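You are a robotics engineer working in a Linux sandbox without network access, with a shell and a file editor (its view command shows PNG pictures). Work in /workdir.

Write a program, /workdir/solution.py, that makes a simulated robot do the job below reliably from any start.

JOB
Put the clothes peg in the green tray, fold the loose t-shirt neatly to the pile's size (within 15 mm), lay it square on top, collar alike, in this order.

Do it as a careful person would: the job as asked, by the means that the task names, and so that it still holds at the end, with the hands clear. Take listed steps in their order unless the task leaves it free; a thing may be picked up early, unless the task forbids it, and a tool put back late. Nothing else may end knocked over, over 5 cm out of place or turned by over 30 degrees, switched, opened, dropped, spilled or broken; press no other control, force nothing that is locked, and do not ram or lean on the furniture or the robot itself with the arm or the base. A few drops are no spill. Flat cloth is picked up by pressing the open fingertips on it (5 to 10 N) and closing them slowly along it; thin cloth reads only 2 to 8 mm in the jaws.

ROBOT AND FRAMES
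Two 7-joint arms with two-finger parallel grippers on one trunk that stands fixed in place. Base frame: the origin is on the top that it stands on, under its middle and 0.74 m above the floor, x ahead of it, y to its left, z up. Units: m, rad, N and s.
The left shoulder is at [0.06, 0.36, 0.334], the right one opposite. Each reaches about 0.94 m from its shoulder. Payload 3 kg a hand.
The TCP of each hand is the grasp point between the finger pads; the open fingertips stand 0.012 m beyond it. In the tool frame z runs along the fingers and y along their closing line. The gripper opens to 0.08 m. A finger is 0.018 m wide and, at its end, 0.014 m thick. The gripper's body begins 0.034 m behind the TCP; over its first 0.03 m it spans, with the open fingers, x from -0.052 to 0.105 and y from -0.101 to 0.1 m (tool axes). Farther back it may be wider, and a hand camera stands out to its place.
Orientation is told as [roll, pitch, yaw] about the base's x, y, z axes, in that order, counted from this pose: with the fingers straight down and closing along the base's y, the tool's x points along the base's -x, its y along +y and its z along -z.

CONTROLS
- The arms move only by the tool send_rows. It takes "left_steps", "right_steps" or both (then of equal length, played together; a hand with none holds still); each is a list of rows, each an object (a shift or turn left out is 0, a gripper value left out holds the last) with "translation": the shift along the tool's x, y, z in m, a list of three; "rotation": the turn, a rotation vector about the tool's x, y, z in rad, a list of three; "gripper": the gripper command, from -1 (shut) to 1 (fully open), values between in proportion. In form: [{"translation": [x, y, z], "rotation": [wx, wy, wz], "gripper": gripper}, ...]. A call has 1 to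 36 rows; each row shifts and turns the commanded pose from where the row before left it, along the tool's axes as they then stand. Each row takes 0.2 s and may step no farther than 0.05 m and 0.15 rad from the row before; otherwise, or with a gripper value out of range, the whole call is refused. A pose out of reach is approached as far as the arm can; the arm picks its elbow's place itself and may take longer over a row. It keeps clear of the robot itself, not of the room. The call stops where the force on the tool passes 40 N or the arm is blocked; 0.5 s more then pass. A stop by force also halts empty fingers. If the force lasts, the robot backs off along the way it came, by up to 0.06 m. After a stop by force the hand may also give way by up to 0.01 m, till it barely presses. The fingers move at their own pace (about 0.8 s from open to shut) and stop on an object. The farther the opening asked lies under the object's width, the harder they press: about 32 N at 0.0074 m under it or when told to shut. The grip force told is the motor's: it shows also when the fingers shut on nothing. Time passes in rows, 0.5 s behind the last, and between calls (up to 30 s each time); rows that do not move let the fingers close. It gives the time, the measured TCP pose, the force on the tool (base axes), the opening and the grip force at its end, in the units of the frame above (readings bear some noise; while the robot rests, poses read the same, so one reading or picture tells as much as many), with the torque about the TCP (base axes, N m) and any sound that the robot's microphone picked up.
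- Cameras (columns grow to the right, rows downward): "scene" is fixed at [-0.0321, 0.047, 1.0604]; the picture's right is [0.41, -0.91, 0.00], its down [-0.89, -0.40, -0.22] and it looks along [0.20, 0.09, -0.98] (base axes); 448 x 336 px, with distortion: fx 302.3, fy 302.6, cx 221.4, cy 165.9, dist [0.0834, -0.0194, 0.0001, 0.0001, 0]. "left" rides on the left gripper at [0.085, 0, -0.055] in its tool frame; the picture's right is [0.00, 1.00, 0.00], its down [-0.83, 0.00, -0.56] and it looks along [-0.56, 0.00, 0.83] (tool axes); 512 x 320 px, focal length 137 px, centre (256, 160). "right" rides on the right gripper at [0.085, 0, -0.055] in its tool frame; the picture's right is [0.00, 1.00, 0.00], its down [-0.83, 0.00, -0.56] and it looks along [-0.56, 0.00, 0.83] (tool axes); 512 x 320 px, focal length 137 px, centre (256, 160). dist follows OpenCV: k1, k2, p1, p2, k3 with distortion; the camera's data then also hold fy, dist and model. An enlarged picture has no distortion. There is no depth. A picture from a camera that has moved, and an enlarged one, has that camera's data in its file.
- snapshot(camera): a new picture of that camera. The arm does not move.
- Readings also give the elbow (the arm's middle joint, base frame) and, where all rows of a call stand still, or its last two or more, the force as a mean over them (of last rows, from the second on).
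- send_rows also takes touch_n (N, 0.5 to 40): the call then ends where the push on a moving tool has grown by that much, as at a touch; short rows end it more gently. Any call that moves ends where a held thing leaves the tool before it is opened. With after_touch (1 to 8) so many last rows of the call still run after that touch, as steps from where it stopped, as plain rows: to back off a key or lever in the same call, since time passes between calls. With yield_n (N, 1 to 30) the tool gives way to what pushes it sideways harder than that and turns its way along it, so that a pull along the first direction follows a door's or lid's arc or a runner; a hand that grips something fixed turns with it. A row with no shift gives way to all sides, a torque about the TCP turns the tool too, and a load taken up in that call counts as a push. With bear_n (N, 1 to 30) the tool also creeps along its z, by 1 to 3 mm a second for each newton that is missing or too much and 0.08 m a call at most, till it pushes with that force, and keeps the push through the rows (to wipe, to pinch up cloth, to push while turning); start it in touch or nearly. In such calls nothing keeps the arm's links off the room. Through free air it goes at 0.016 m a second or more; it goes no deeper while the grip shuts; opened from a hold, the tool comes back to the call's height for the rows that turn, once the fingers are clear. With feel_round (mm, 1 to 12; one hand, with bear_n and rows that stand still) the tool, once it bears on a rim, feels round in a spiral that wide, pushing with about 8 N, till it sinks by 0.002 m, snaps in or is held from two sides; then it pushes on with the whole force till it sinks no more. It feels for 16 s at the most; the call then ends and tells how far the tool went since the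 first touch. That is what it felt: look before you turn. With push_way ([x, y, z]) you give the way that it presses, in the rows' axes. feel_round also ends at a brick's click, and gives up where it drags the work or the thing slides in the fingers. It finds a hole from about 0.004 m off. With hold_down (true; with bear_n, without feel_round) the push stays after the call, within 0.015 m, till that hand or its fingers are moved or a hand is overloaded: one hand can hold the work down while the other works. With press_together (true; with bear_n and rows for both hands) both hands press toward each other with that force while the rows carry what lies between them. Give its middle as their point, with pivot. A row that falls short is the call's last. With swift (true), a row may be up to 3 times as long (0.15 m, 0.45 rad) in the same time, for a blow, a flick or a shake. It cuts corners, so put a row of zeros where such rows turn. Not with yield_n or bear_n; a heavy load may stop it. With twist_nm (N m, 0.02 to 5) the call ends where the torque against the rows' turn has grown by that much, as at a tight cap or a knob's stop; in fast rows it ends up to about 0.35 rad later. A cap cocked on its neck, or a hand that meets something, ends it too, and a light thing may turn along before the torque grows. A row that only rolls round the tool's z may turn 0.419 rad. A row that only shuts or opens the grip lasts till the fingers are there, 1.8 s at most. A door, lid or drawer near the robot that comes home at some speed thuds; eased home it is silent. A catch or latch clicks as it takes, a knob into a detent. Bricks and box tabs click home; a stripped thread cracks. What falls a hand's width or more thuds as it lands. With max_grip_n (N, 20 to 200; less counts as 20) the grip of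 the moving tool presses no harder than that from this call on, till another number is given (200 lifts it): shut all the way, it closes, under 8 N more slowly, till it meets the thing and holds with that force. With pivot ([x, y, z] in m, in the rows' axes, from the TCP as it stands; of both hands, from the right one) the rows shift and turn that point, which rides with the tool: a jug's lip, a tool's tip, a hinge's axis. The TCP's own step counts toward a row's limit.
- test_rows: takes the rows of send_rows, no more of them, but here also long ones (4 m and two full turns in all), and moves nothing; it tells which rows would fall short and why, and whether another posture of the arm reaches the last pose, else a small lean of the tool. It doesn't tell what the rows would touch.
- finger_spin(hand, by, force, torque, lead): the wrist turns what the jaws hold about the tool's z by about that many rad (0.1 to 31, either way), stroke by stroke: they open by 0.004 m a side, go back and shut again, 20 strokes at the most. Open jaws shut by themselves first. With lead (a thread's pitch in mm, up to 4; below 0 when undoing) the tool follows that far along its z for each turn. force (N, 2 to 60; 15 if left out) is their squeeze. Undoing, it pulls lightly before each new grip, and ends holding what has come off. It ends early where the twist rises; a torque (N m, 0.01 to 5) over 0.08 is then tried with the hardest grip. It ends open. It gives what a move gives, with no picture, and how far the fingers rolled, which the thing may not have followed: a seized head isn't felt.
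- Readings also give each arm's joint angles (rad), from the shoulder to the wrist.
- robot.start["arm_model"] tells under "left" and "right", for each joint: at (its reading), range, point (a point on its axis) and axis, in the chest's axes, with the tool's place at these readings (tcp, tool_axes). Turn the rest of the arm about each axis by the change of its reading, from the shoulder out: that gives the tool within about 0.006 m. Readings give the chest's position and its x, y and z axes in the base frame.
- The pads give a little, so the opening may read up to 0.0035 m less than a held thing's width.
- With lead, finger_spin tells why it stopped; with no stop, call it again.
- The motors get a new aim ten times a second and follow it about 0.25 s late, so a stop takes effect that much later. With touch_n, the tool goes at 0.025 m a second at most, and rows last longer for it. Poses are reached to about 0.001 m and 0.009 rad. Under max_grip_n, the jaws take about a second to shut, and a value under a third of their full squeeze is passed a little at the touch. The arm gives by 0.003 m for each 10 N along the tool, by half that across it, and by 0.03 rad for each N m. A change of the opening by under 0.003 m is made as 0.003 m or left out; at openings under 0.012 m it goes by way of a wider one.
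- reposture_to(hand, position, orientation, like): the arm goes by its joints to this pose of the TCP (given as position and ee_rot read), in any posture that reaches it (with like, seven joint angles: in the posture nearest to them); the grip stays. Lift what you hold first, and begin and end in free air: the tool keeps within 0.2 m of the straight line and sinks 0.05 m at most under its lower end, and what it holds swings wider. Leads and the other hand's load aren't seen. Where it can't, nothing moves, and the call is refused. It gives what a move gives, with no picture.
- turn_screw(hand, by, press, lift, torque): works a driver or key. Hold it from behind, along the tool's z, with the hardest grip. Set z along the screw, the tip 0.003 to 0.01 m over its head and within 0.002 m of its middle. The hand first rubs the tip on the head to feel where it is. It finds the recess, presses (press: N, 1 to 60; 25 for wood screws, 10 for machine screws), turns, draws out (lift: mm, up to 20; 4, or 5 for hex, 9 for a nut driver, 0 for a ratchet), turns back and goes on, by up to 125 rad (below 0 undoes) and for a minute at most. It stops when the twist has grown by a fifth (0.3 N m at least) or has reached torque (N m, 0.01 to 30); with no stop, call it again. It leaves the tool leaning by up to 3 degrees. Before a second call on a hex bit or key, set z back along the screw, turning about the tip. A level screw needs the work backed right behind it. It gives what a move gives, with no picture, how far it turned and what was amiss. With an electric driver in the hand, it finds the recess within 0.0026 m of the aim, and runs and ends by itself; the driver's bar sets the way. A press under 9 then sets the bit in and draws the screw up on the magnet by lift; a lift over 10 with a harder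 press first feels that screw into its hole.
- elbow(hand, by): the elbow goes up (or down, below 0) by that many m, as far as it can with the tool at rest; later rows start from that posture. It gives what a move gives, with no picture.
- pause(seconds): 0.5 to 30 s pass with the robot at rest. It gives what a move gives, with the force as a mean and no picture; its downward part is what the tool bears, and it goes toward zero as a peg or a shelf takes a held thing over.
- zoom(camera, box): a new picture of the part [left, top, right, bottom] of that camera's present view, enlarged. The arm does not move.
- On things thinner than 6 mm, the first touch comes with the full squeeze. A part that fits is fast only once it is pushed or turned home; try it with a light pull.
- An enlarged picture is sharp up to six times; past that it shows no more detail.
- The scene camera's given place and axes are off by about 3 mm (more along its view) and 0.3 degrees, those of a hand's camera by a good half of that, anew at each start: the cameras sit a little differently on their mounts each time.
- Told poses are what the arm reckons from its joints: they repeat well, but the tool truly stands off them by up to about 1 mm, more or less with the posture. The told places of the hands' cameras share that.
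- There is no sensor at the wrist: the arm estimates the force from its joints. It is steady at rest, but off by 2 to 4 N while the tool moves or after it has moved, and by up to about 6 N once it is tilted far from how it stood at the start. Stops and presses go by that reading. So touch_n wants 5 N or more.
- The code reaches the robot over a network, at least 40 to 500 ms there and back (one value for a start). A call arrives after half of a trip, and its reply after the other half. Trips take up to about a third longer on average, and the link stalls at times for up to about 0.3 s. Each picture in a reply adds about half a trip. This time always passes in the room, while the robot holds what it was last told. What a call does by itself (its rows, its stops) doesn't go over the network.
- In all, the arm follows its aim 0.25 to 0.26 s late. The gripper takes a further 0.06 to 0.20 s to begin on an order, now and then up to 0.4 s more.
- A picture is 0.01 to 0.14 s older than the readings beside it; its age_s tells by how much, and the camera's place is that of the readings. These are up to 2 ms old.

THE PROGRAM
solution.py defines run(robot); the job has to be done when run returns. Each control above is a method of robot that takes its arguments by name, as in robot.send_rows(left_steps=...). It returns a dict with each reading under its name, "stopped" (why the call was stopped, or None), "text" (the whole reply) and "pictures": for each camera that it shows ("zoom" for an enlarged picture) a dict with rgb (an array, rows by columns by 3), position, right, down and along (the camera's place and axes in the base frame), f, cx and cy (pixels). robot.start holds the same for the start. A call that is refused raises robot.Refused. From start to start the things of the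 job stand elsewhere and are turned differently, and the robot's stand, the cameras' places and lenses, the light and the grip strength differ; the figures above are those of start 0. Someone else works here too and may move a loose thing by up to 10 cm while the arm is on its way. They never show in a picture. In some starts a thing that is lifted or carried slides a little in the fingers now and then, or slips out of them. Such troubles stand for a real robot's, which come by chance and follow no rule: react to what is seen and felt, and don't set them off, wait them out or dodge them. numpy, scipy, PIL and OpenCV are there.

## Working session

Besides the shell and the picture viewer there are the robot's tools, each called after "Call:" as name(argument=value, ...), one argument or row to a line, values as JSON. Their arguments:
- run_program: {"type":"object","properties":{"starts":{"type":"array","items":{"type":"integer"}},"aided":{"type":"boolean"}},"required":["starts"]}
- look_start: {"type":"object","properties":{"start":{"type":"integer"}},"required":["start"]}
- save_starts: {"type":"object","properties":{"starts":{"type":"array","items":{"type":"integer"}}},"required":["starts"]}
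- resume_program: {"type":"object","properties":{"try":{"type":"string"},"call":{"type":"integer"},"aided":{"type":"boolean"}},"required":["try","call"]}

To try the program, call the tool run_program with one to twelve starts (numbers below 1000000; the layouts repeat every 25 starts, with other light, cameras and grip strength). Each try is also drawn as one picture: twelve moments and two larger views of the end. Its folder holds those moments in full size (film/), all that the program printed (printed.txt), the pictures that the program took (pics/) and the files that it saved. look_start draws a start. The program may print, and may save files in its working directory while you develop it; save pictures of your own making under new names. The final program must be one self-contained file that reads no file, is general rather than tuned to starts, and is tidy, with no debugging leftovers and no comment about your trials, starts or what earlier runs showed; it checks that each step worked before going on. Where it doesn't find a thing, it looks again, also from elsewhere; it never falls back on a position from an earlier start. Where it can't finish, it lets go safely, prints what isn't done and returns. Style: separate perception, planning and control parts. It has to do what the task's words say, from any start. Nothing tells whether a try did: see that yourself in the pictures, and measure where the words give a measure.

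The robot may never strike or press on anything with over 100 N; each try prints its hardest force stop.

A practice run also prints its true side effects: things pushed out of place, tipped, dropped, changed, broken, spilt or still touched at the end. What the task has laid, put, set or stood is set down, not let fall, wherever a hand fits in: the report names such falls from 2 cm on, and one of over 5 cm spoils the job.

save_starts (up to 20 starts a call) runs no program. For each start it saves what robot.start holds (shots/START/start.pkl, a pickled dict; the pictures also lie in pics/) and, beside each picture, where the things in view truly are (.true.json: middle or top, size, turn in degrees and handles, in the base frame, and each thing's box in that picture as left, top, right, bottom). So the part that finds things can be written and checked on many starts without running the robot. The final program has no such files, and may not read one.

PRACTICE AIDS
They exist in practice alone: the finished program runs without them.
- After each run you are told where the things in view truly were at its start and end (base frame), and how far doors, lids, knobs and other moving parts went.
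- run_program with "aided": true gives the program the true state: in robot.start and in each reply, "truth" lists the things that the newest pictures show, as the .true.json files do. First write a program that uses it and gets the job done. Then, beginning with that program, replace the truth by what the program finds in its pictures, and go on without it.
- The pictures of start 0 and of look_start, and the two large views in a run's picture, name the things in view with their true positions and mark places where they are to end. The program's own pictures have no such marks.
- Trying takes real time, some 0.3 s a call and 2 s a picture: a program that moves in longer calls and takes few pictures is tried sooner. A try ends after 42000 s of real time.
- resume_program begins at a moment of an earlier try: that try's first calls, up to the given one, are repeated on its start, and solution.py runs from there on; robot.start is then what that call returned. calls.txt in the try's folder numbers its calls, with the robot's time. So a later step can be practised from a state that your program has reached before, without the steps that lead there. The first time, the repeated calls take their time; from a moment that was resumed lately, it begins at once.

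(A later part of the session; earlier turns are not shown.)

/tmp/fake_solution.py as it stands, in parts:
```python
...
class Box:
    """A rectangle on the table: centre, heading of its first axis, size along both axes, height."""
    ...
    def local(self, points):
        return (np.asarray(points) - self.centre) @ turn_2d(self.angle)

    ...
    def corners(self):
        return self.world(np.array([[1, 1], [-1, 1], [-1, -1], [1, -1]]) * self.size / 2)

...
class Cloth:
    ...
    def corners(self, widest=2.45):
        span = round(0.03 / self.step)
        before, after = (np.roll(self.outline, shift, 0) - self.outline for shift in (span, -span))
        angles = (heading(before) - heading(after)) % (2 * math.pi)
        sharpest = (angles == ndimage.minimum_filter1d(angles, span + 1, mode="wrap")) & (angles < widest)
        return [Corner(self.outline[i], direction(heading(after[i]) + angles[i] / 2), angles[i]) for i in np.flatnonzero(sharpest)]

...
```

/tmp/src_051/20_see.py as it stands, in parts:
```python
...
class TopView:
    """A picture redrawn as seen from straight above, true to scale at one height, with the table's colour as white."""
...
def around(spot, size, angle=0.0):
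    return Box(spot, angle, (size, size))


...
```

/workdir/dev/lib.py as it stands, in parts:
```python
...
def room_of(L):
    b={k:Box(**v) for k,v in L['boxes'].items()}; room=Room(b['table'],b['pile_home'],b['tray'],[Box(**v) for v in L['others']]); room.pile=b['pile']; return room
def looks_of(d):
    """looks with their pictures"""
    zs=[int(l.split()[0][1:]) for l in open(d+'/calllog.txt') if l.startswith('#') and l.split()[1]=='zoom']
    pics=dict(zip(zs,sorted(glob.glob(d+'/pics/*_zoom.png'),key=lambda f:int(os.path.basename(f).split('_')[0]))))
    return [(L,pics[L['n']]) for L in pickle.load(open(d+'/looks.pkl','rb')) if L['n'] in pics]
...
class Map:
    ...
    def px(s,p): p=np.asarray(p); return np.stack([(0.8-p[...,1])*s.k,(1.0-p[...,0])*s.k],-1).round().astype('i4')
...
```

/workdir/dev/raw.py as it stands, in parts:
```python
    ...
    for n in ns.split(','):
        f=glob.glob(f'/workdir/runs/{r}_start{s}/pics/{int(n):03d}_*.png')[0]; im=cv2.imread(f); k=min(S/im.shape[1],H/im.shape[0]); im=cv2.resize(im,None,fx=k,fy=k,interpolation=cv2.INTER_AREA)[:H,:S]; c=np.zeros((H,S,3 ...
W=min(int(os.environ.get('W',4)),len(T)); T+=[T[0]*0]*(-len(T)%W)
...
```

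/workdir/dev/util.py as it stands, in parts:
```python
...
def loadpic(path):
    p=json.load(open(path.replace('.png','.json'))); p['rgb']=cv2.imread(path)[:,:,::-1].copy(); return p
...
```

View /tmp/t.png

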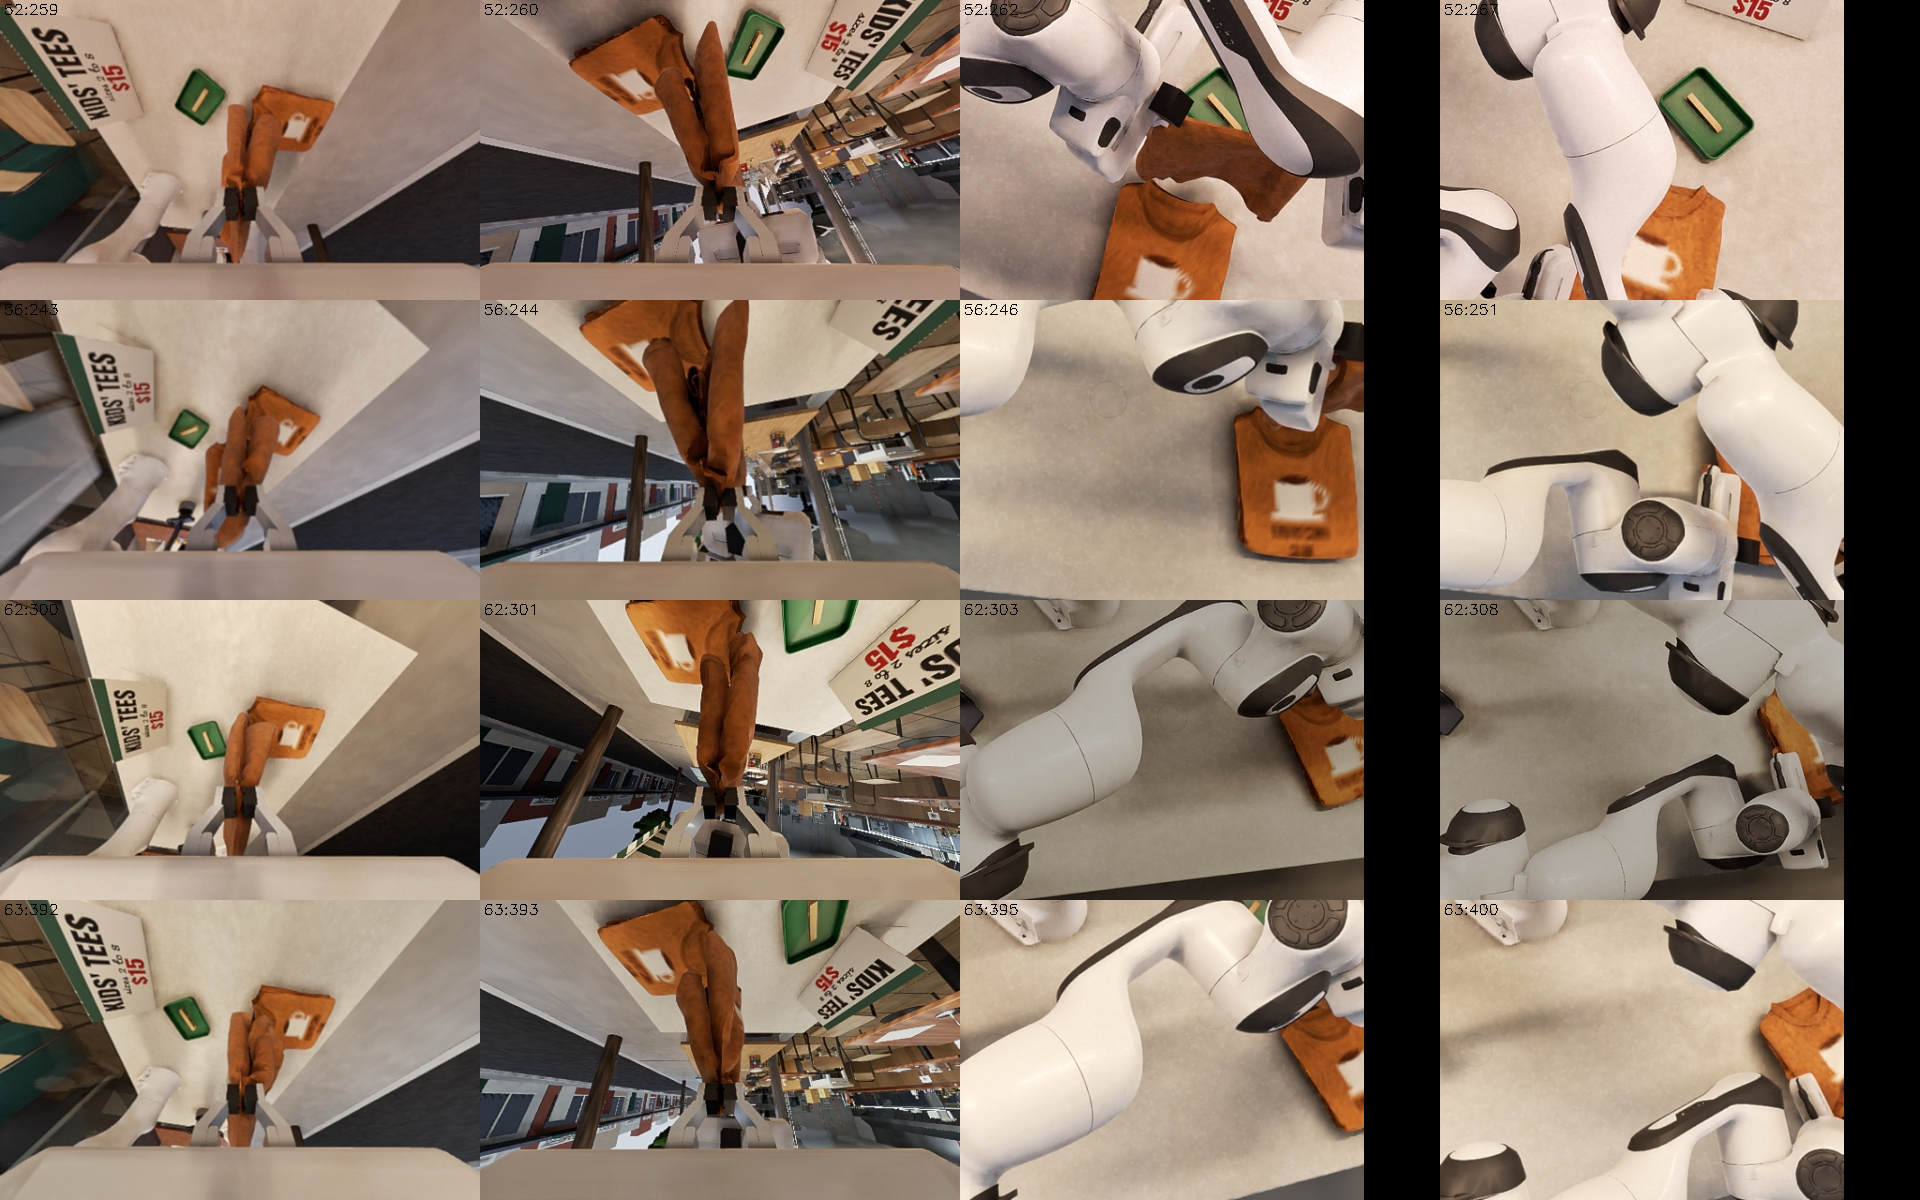

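```bash
cd /workdir; grep -A3 '^#232 ' runs/052_start52/calllog.txt | cut -c1-1500; python3 - <<'E'
import json,glob
for f in sorted(glob.glob('/workdir/shots/2/pics/*scene.true.json')):
    d=json.load(open(f))
    for t in (d if isinstance(d,list) else d.get('things',d)): print(t)
E
cat runs/052_start52/printed.txt | cut -c1-900; ls runs/052_start52
```

```text
#232 zoom left cpu 0.0 real 0.5s t=None
    TRUTH {'name': 'orange t-shirt', 'centre': [0.678, 0.314, 0.054], 'corners': [[0.52, 0.34, 0.036], [0.684, 0.172, 0.052], [0.816, 0.306, 0.055], [0.651, 0.471, 0.048]], 'top_z': 0.077, 'own_corners': [[0.607, 0.306, 0.049], [0.717, 0.392, 0.046], [0.674, 0.391, 0.044], [0.594, 0.324, 0.043]], 'lies_open': 0.33, 'neck': [0.587, 0.413, 0.027]}
[232 42m]   final [[34, 56], [15, -82], [45, -51], [56, 52], [123, -7]] rect [[120, 92], [-114, 99], [-116, -89], [117, -93]] 0.077 0.33
[232 42m] < stack_fault 0.025
{'name': 'clothes peg', 'centre': [0.127, 0.128, 0.007], 'size': [0.074, 0.011, 0.017], 'yaw': 110.0, 'tilt': 2, 'foot_top_z': [-0.002, 0.017], 'box': [165, 185, 173, 211]}
{'name': 'green tray', 'top': [0.515, 0.532, 0.004], 'size': [0.084, 0.114], 'yaw': 102.0}
{'name': 'orange t-shirt', 'centre': [0.304, 0.225, 0.022], 'corners': [[0.195, 0.208, 0.011], [0.344, 0.102, 0.005], [0.416, 0.227, 0.015], [0.314, 0.319, 0.017]], 'top_z': 0.065, 'own_corners': [[0.357, 0.241, 0.003], [0.3, 0.219, 0.002], [0.28, 0.29, 0.001], [0.333, 0.105, 0.001]], 'lies_open': 0.22, 'neck': [0.254, 0.196, 0.002], 'box': [202, 163, 274, 242]}
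{'name': 'green tray', 'centre': [0.515, 0.532, 0.014], 'size': [0.13, 0.1, 0.028], 'yaw': 12.0, 'tilt': 0, 'foot_top_z': [0.0, 0.028], 'box': [324, 115, 376, 158]}
{'name': 'price sign', 'centre': [0.362, 0.727, 0.067], 'size': [0.21, 0.117, 0.134], 'yaw': 45.0, 'tilt': 0, 'foot_top_z': [0.0, 0.134], 'box': [359, 60, 369, 70]}
{'name': 'folded orange t-shirt', 'centre': [0.592, 0.246, 0.031], 'size': [0.189, 0.229, 0.021], 'yaw': 46.0, 'tilt': 0, 'foot_top_z': [0.021, 0.042], 'box': [294, 193, 379, 284]}
{'name': 'folded orange t-shirt', 'centre': [0.589, 0.258, 0.01], 'size': [0.189, 0.229, 0.021], 'yaw': 44.0, 'tilt': 0, 'foot_top_z': [-0.002, 0.022], 'box': [294, 191, 360, 279]}
calllog.txt
calls.txt
film
film.png
log.txt
looks.pkl
pics
printed.txt
solution.py
```

```bash
cd /workdir; grep -H 'final' runs/04*/log.txt runs/050*/log.txt runs/051*/log.txt | cut -c6-200; cd dev; python3 pz.py 052 | tail -40
```

```text
045_start13/log.txt:[168 16m]   final [[90, 74], [57, -48], [102, -85], [37, 37], [91, -29]] rect [[110, 67], [-87, 80], [-62, -72], [120, -94]] 0.088 0.27
046_start13/log.txt:[170 6m]   final [[76, 48], [57, -86], [14, -28], [9, 30], [109, 2]] rect [[95, 92], [-102, 90], [-107, -87], [102, -98]] 0.079 0.3
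049_start28/log.txt:[197 62m]   final [[91, 45], [-12, -104], [43, -34], [4, 41], [103, 7]] rect [[-105, 91], [-140, -72], [80, -100], [108, 86]] 0.08 0.31
049_start31/log.txt:[199 49m]   final [[71, 89], [38, -59], [23, -21], [32, 83], [108, -5]] rect [[102, 103], [-101, 88], [-100, -88], [95, -94]] 0.089 0.28
051_start27/log.txt:[289 88m]   final [[113, 78], [74, -68], [41, -19], [26, 11], [90, 4]] rect [[-95, 85], [-108, -80], [65, -108], [113, 78]] 0.081 0.28
051_start29/log.txt:[223 77m]   final [[67, 46], [89, -65], [9, -57], [-4, 40], [76, 1]] rect [[61, 97], [-120, 77], [-105, -89], [75, -96]] 0.078 0.25
051_start35/log.txt:[199 68m]   final [[81, 104], [33, -98], [25, -67], [58, 90], [113, -60]] rect [[-81, 81], [-106, -82], [79, -134], [119, 46]] 0.086 0.32
051_start48/log.txt:[233 67m]   final [[96, 59], [73, -103], [-19, -17], [-2, 40], [88, -23]] rect [[-97, 88], [-112, -93], [79, -108], [96, 73]] 0.078 0.28
carry_peg                n= 15 open z 18.0±3.1 F 0.8±0.9 | shut z 17.8±2.9 F 1.2 | w [ 1  0  0  0  0 14]
fold_and_stack0          n= 31 open z 14.9±1.0 F 5.4±2.5 | shut z 15.1±1.1 F 4.9 | w [ 0  0 14 10  7  0]
fold_and_stack1          n= 29 open z 15.1±1.0 F 4.0±2.2 | shut z 15.3±1.0 F 4.5 | w [ 0  1  5 13  9  1]
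fold_and_stack2          n= 30 open z 15.7±1.4 F 5.0±2.4 | shut z 16.0±1.3 F 5.8 | w [ 1  1  6 16  6  0]
fold_and_stack3          n= 32 open z 18.3±0.9 F 8.4±4.4 | shut z 18.5±0.8 F 8.2 | w [ 1  1  0  7  7 16]
hang_and_spread          n= 51 open z 15.5±1.4 F 4.9±3.2 | shut z 15.3±1.3 F 6.0 | w [ 2  5 10 26  0  8]
lay_by_hem               n= 48 open z 14.6±0.7 F 3.8±2.8 | shut z 14.6±0.4 F 3.9 | w [ 1  5  8 27  7  0]
restack                  n= 26 open z 58.9±1.7 F 3.3±3.1 | shut z 59.1±1.5 F 3.1 | w [6 0 4 5 6 5]
spread_by                n= 18 open z 15.1±0.8 F 4.0±2.3 | shut z 15.0±0.7 F 4.9 | w [ 0  1  2 12  1  2]
```

```bash
cd /workdir; cat src/20_see.py | head -150; cat dev/lib.py
```

```text
# ================================================================ perception: pictures

CLOTH_WARMTH = 0.25
WORK_AREA = Box((0.25, 0.0), 0.0, (0.5, 0.7))


def project(picture, points):
    """Columns and rows at which points show in a picture, and whether they do."""
    ray = points - np.asarray(picture["position"])
    depth = np.maximum(ray @ picture["along"], 1e-6)
    x, y = ray @ picture["right"] / depth, ray @ picture["down"] / depth
    valid = np.ones(x.shape, bool)
    if picture.get("dist") is not None:
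        k1, k2, p1, p2, k3 = picture["dist"]
        r2 = x * x + y * y
        valid, radial = r2 < 2, 1 + r2 * (k1 + r2 * (k2 + r2 * k3))
        x, y = x * radial + 2 * p1 * x * y + p2 * (r2 + 2 * x * x), y * radial + p1 * (r2 + 2 * y * y) + 2 * p2 * x * y
    column, row = picture["cx"] + picture["f"] * x, picture["cy"] + picture.get("fy", picture["f"]) * y
    rows, columns = picture["rgb"].shape[:2]
    valid &= (column > 1) & (column < columns - 2) & (row > 1) & (row < rows - 2)
    return np.where(valid, column, -9).astype("f4"), np.where(valid, row, -9).astype("f4"), valid


def window(picture, spot, radius):
    """The part of a picture that shows a round area of the table, as left, top, right and bottom; or None."""
    rim = spot + radius * direction(np.linspace(0, 2 * math.pi, 60))[:, None] * np.linspace(0, 1, 12)[:, None]
    columns, rows, valid = project(picture, np.insert(rim, 2, 0.0, axis=-1))
    if valid.sum() < 100:
        return None
    return [int(columns[valid].min()), int(rows[valid].min()), int(columns[valid].max()) + 1, int(rows[valid].max()) + 1]


def disc(radius):
    return cv2.getStructuringElement(cv2.MORPH_ELLIPSE, (2 * round(radius) + 1,) * 2)


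class TopView:
    """A picture redrawn as seen from straight above, true to scale at one height, with the table's colour as white."""

    def __init__(self, picture, area, z=0.0, step=0.002):
        self.area, self.step = area, step
        self.local = np.stack(np.meshgrid(*[np.arange(-s / 2, s / 2, step) for s in area.size], indexing="ij"), -1)
        self.points = area.world(self.local)
        columns, rows, self.seen = project(picture, np.insert(self.points, 2, z, axis=-1))
        rgb = cv2.remap(np.asarray(picture["rgb"], "f4"), columns, rows, cv2.INTER_LINEAR) + 4
        pale = self.seen & (rgb.min(-1) > 0.55 * rgb.max(-1)) & (rgb.max(-1) > 70)
        near = pale & (WORK_AREA.gap(self.points) < 0.1)
        sample = near if near.sum() > 200 else pale
        self.tint = rgb / (np.median(rgb[sample], 0) if sample.any() else 180)
        red, green, blue = np.moveaxis(self.tint, -1, 0)
        self.brightness = self.tint.mean(-1)
        self.warmth = np.where(self.seen, (red - blue) / (red + blue), 0)
        self.greenness = np.where(self.seen, (green - np.maximum(red, blue)) / (green + red), 0)

    def opened(self, mask, radius):
        return cv2.morphologyEx(mask.astype("u1"), cv2.MORPH_OPEN, disc(radius / self.step)) > 0

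    def closed(self, mask, radius):
        return cv2.morphologyEx(mask.astype("u1"), cv2.MORPH_CLOSE, disc(radius / self.step)) > 0

    def grown(self, mask, radius):
        return cv2.dilate(mask.astype("u1"), disc(radius / self.step)) > 0

    def blobs(self, mask, least_area):
        """The connected parts of a mask with their holes filled, the largest first."""
        labels, count = ndimage.label(ndimage.binary_fill_holes(mask))
        areas = np.bincount(labels.ravel(), minlength=count + 1) * self.step ** 2
        return [labels == i for i in np.argsort(-areas) if i and areas[i] >= least_area]

    def outline(self, mask):
        contours = cv2.findContours(mask.astype("u1"), cv2.RETR_EXTERNAL, cv2.CHAIN_APPROX_NONE)[0]
        columns, rows = max(contours, key=len)[:, 0].T
        return self.points[rows, columns]


def box_around(points, angle=None, height=0.0):
    """The smallest box round points, with the long side first unless the heading of its first axis is given."""
    if angle is None:
        _, size, degrees = cv2.minAreaRect(np.asarray(points, "f4"))
        angle = math.radians(degrees + (90 if size[1] > size[0] else 0))
    local = points @ turn_2d(angle)
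    low, high = local.min(0), local.max(0)
    return Box(turn_2d(angle) @ (low + high) / 2, angle, high - low, height)


def long_axis(points):
    return float(heading(np.linalg.eigh(np.cov(points.T))[1][:, 1]))


# ================================================================ perception: the table and the things on it

PEG_SIZE, PEG_HEIGHT, TRAY_HEIGHT, PILE_HEIGHT, UNKNOWN_HEIGHT = (0.074, 0.011), 0.017, 0.028, 0.042, 0.15


class Survey:
    """Many pictures laid over each other on the plane of the table."""

    def __init__(self, pictures):
        self.views = [TopView(picture, Box((0.3, 0.0), 0.0, (1.9, 2.3)), 0.0, 0.005) for picture in pictures]
        self.grid, self.points = self.views[0], self.views[0].points
        for view, picture in zip(self.views, pictures):
            view.seen &= dist(view.points, picture["position"][:2]) < 2.4 * picture["position"][2]
        self.count = sum(view.seen.astype(int) for view in self.views)

    def share(self, test):
        """For each point, the share of the pictures showing it in which it passes a test."""
        return sum((test(view) & view.seen).astype(int) for view in self.views) / np.maximum(self.count, 1)

    def table(self):
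        """The box whose sides lie on long, straight steps from bright to dark. It holds the robot's feet."""
        slope = 0
        for view in self.views:
            level = ndimage.gaussian_filter(np.log(view.brightness), 1.0)
            steps = np.stack(np.gradient(level), -1) * ~view.grown(~view.seen, 0.025)[..., None]
            slope = slope + steps / np.maximum(np.linalg.norm(steps, axis=-1, keepdims=True), 0.03)
        slope = slope / np.sqrt(np.maximum(self.count, 1))[..., None]
        strong = np.linalg.norm(slope, axis=-1) > 0.3
        points, slope, feet = self.points[strong], slope[strong], np.array([POST_FOOT, *SHOULDER.values()])

        def edge(angle, keep=True, beyond=0.04):
            out = direction(angle)
            inwards = np.clip(-slope @ out, 0, None) * (np.abs(slope @ left_of(out)) < 0.4 * np.abs(slope @ out)) * keep
            votes, at = np.histogram(points @ out, np.arange((feet @ out).max() + beyond, 1.6, 0.002), weights=inwards)
            votes = ndimage.gaussian_filter1d(votes, 2.0)
            return votes.max(), at[votes.argmax()] + 0.001

        angles, within = np.radians(np.arange(0, 90, 0.5)), [True] * 4
        for _ in range(3):
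            around = lambda angle: [edge(angle + i * math.pi / 2, within[i - 1] & within[i - 3]) for i in range(4)]
            angle = max(angles, key=lambda angle: sum(votes for votes, _ in around(angle)))
            reach = np.array([at for _, at in around(angle)])
            within = [points @ direction(angle + i * math.pi / 2) < reach[i] for i in range(4)]
            angles = angle + np.radians(np.linspace(-0.6, 0.6, 9))
        return Box(turn_2d(angle) @ (reach[:2] - reach[2:]) / 2, angle, reach[:2] + reach[2:])

    def tray_spot(self, table):
        green = (self.share(lambda view: view.greenness > 0.1) > 0.5) & (table.gap(self.points) < 0)
        blobs = self.grid.blobs(self.grid.opened(green, 0.02), 0.004)
        return self.points[blobs[0]].mean(0) if blobs else None

    def cloth_spots(self, table):
        """The middles of the two broadest patches of cloth."""
        cloth = (self.share(lambda view: view.warmth > CLOTH_WARMTH) >= 0.5) & (table.gap(self.points) < 0.02)
        depth = ndimage.distance_transform_edt(ndimage.binary_fill_holes(cloth)) * self.grid.step
        spots = []
        while len(spots) < 2 and depth.max() > 0.04:
            spots.append(self.points[np.unravel_index(depth.argmax(), depth.shape)])
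            depth[dist(self.points, spots[-1]) < 0.15] = 0
import sys,time,glob,os; sys.path.insert(0,'/workdir/dev')
exec(''.join(open(f).read() for f in sorted(glob.glob('/workdir/src/[1-7]0_*.py'))))
from util import topview,loadpic,grid,pickle,json
from truthroom import truth_room
np.set_printoptions(precision=3,suppress=True,linewidth=200)
def true_room(n):
    r=truth_room(n); a=heading(r['along'])
    table=Box(r['along']*(r['s0']+r['s1'])/2+r['back']*(r['front_t']+r['back_t']+0.015)/2,a,(r['s1']-r['s0'],r['back_t']+0.015-r['front_t']))
    return Room(table,Box(r['pile']['centre'][:2],math.radians(r['pile']['yaw']+90),(0.229,0.189),0.042),Box(r['tray']['centre'][:2],math.radians(r['tray']['yaw']),(0.13,0.10),0.028),[Box(r['sign'],a,(0.21,0.117),0.134)])
def load_arms(n):
    m=pickle.load(open(f'/workdir/shots/{n%25}/start.pkl','rb'))['arm_model']
    return {h:Arm(h,m[h],np.array([0,0,0.334])) for h in HANDS}
def room_of(L):
    b={k:Box(**v) for k,v in L['boxes'].items()}; room=Room(b['table'],b['pile_home'],b['tray'],[Box(**v) for v in L['others']]); room.pile=b['pile']; return room
def looks_of(d):
    """looks with their pictures"""
    zs=[int(l.split()[0][1:]) for l in open(d+'/calllog.txt') if l.startswith('#') and l.split()[1]=='zoom']
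    pics=dict(zip(zs,sorted(glob.glob(d+'/pics/*_zoom.png'),key=lambda f:int(os.path.basename(f).split('_')[0]))))
    return [(L,pics[L['n']]) for L in pickle.load(open(d+'/looks.pkl','rb')) if L['n'] in pics]
def tile(L,f,half=0.33,N=220,mark=None,centre=None,text=''):
    p=loadpic(f); c=find_cloth(p,L['spot'],room_of(L),L['z']); cx,cy=centre if centre is not None else c.centre; res=2*half/N
    im=np.ascontiguousarray(topview(p,cx-half,cx+half,cy-half,cy+half,res,L['z'])[:N,:N,::-1]); px=lambda q:(int((cy+half-q[1])/res),int((cx+half-q[0])/res))
    t=L['truth']
    if t:
        for q,col in zip(t['own_corners']+[t['neck']],[(255,0,0)]*2+[(0,160,0)]*2+[(255,0,255)]): cv2.circle(im,px(q),3,col,-1)
    if mark: mark(im,px,c)
    cv2.putText(im,f"{f.split('start')[1].split('/')[0]}:{L['n']} {text}",(2,12),0,0.45,(0,0,0),1); return im
class Map:
    def __init__(s,room,text,k=280):
        s.k=k; s.im=np.full((int(1.15*k),int(1.6*k),3),120,'u1'); s.poly(room.table.corners(),(235,235,235),True)
        for b,c in [(room.pile_home,(0,120,255)),(room.tray,(0,160,0))]+[(o,(60,60,60)) for o in room.others]: s.poly(b.corners(),c)
        s.dot(room.pile_home.world([0.1,0]),0.01,(0,120,255))
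        for p,r in [(POST_FOOT,POST_RADIUS)]+[(b,BASE_RADIUS) for b in SHOULDER.values()]: s.dot(p,r,(0,0,0))
        cv2.putText(s.im,text,(3,15),0,0.5,(0,0,255),1)
    def px(s,p): p=np.asarray(p); return np.stack([(0.8-p[...,1])*s.k,(1.0-p[...,0])*s.k],-1).round().astype('i4')
    def poly(s,p,c,fill=False): cv2.fillPoly(s.im,[s.px(p)],c) if fill else cv2.polylines(s.im,[s.px(p)],True,c,1)
    def dot(s,p,r,c): cv2.circle(s.im,tuple(map(int,s.px(p))),max(1,int(r*s.k)),c,-1)
    def shirt(s,f,c,E=None): E=SHIRT_EDGE[:8] if E is None else E; s.poly(f.world(np.r_[E,E[::-1]*[1,-1]]),c)
exec('def why'+open('/workdir/dev/hooks.py').read().split('def why')[1].split('def _r(')[0])
def parked_room(n):
    room=true_room(n); room.pile=moved(room.pile,parking_spot(room,no_cloth)); return room
def tell(P,move,part=slice(None)):
    paths,slack=move.in_full(); r,sp=P.route({},{h:p[part] for h,p in paths.items()},slack[part],move.twist); return f'{sp:.3f} '+why(P,{},r)
```

```bash
cd /workdir; sed -n 150,260p src/20_see.py; cat > dev/sv.py <<'E'
from lib import *
T=[]; z=float(os.environ.get('Z',0.046)); step=0.001
for a in sys.argv[1:]:
    r,s,*k=a.split(':'); d=glob.glob(f'/workdir/runs/{r}_start{s}')+glob.glob(f'/workdir/runs/{r}_start{s}_*')
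    LL=[x for x in looks_of(d[0]) if x[0]['stage']=='stack']
    for L,f in ([LL[int(i)] for i in k[0].split(',')] if k else LL):
        p=loadpic(f); pile=room_of(L).pile; v=TopView(p,around(pile.centre,0.32,pile.angle),z,step)
        im=np.ascontiguousarray(np.clip(v.tint*190,0,255).astype('u1')[::-1,::-1,::-1]); px=lambda q:(int((0.16-q[1])/step),int((0.16-q[0])/step))
        tp=Box(**L['true_pile']) if L.get('true_pile') else pile
        cv2.polylines(im,[np.array([px(q) for q in pile.local(Box(tp.centre,tp.angle,(0.229,0.189)).corners())])],True,(0,0,0),1)
        t=L['truth']
        if t:
            for q,col in zip(t['own_corners']+[t['neck']]+t['corners'],[(255,0,0)]*2+[(0,160,0)]*2+[(255,0,255)]+[(0,0,0)]*4): cv2.circle(im,px(pile.local(np.array(q[:2]))),3,col,-1)
        cv2.drawMarker(im,px(pile.local(np.array(p['position'][:2]))),(255,255,0),0,10)
        cv2.putText(im,f"{r}:{s}:{L['n']} h{p['position'][2]:.2f}",(2,12),0,0.45,(0,0,0),1); T.append(im[:320,:320])
W=min(int(os.environ.get('W',4)),len(T)); T+=[T[0]*0]*(-len(T)%W)
cv2.imwrite('/tmp/t.png',np.vstack([np.hstack(T[i:i+W]) for i in range(0,len(T),W)]))
E
cd dev; python3 sv.py 052:{50,52,54,56,59,62,63,60}:1
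```

```text
            depth[dist(self.points, spots[-1]) < 0.15] = 0
        return spots

    def other_things(self, table, known):
        """Boxes round whatever else stands on the table, told by marks that show there from every side."""
        free = table.gap(self.points) < -0.015
        for box in known:
            free &= box.gap(self.points) > 0.035
        for foot in (POST_FOOT, *SHOULDER.values()):
            free &= dist(self.points, foot) > 0.17

        def marked(view):
            detail = np.abs(view.tint - ndimage.gaussian_filter(view.tint, (2, 2, 0))).max(-1)
            return view.closed((detail > 0.1) & free, 0.035)

        things = self.grid.opened((self.share(marked) > 0.7) & (self.count > 1), 0.02)
        blobs = [self.grid.grown(blob, 0.01) for blob in self.grid.blobs(things, 0.004)]
        return [box_around(self.points[blob], table.angle, UNKNOWN_HEIGHT) for blob in blobs]


def around(spot, size, angle=0.0):
    return Box(spot, angle, (size, size))


def nearest_blob(view, blobs, spot):
    return min(blobs, key=lambda blob: dist(view.points[blob].mean(0), spot), default=None)


def find_tray(picture, spot):
    view = TopView(picture, around(spot, 0.4), TRAY_HEIGHT)
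    blob = nearest_blob(view, view.blobs(view.opened(view.closed(view.greenness > 0.06, 0.008), 0.006), 0.007), spot)
    if blob is None or (view.grown(blob, 0.004) & ~view.seen).any():
        return None
    return box_around(view.points[blob], height=TRAY_HEIGHT)


def find_pile(picture, spot, height=PILE_HEIGHT):
    """The box round a folded shirt, its first axis toward the collar, and the share of the box that the shirt fills."""
    view = TopView(picture, around(spot, 0.5), height - PILE_HEIGHT / 2, 0.001)
    cloth = ndimage.binary_fill_holes(view.warmth > CLOTH_WARMTH)
    depth = ndimage.distance_transform_edt(cloth) * view.step
    core = nearest_blob(view, view.blobs(depth > 0.055, 1e-4), spot)
    if core is None:
        return None, 0.0
    blob = cloth & (ndimage.distance_transform_edt(~core) * view.step < 0.09)
    blob = view.blobs(view.opened(blob, 0.008), 0)[0]
    if (view.grown(blob, 0.003) & ~view.seen).any():
        return None, 0.0
    points = view.points[blob]
    box = box_around(points, height=height)
    for _ in range(2):
        along, across = box.local(view.outline(blob)).T
        sides = [(np.abs(along) < 0.35 * box.size[0]) & (sign * across > 0) for sign in (1, -1)]
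        slope = np.mean([np.polyfit(along[side], across[side], 1)[0] for side in sides])
        box = box_around(points, box.angle + slope, height)
    along = box.local(points)[:, 0]
    if along[np.abs(along) > box.size[0] / 2 - 0.02].mean() > 0:
        box.angle = wrap(box.angle + math.pi)
    return box, len(points) * view.step ** 2 / box.size.prod()


def find_peg(picture, area, allowed, z=0.0):
    """The peg as a tan bar in an area, among the points allowed; None if there is no such bar."""
    view = TopView(picture, area, z + 0.8 * PEG_HEIGHT)
    cloth = view.grown(sum(view.blobs(view.warmth > CLOTH_WARMTH + 0.13, 0.002), ~view.seen), 0.006)
    tan = np.clip(view.warmth, 0, 0.25) * (view.brightness > 0.3) * (view.greenness < 0.03)
    free, offsets = (~cloth).astype("f4"), np.stack(np.mgrid[-25:26, -25:26], -1) * view.step
    mean = lambda kernel: (cv2.filter2D(tan.astype("f4") * free, -1, kernel.astype("f4"))
                           / np.maximum(cv2.filter2D(free, -1, kernel.astype("f4")), 0.6 * kernel.sum()))
    angles, scores = np.radians(np.arange(0, 180, 7.5)), []
    for angle in angles:
        along, across = np.moveaxis(offsets @ turn_2d(angle), -1, 0)
        inside = [mean((np.abs(across) < 0.004) & (np.abs(along - at) < 0.015)) for at in (-0.015, 0.015)]
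        beside = [mean((np.abs(across - at) < 0.004) & (np.abs(along) < 0.03)) for at in (-0.017, 0.017)]
        scores.append(np.minimum(*inside) - np.maximum(*beside))
    scores = np.array(scores) * (view.seen & ~cloth & allowed(view.points))
    turn, *at = np.unravel_index(scores.argmax(), scores.shape)
    if scores.max() < 0.11:
        return None
    rough = Box(view.points[tuple(at)], area.angle + angles[turn], (PEG_SIZE[0] + 0.03, PEG_SIZE[1] + 0.012))
    points = view.points[(rough.gap(view.points) < 0) & ~cloth & (tan > tan[tuple(at)] - 0.5 * scores.max())]
    return Box(points.mean(0), long_axis(points), PEG_SIZE, PEG_HEIGHT) if len(points) > 40 else None
```

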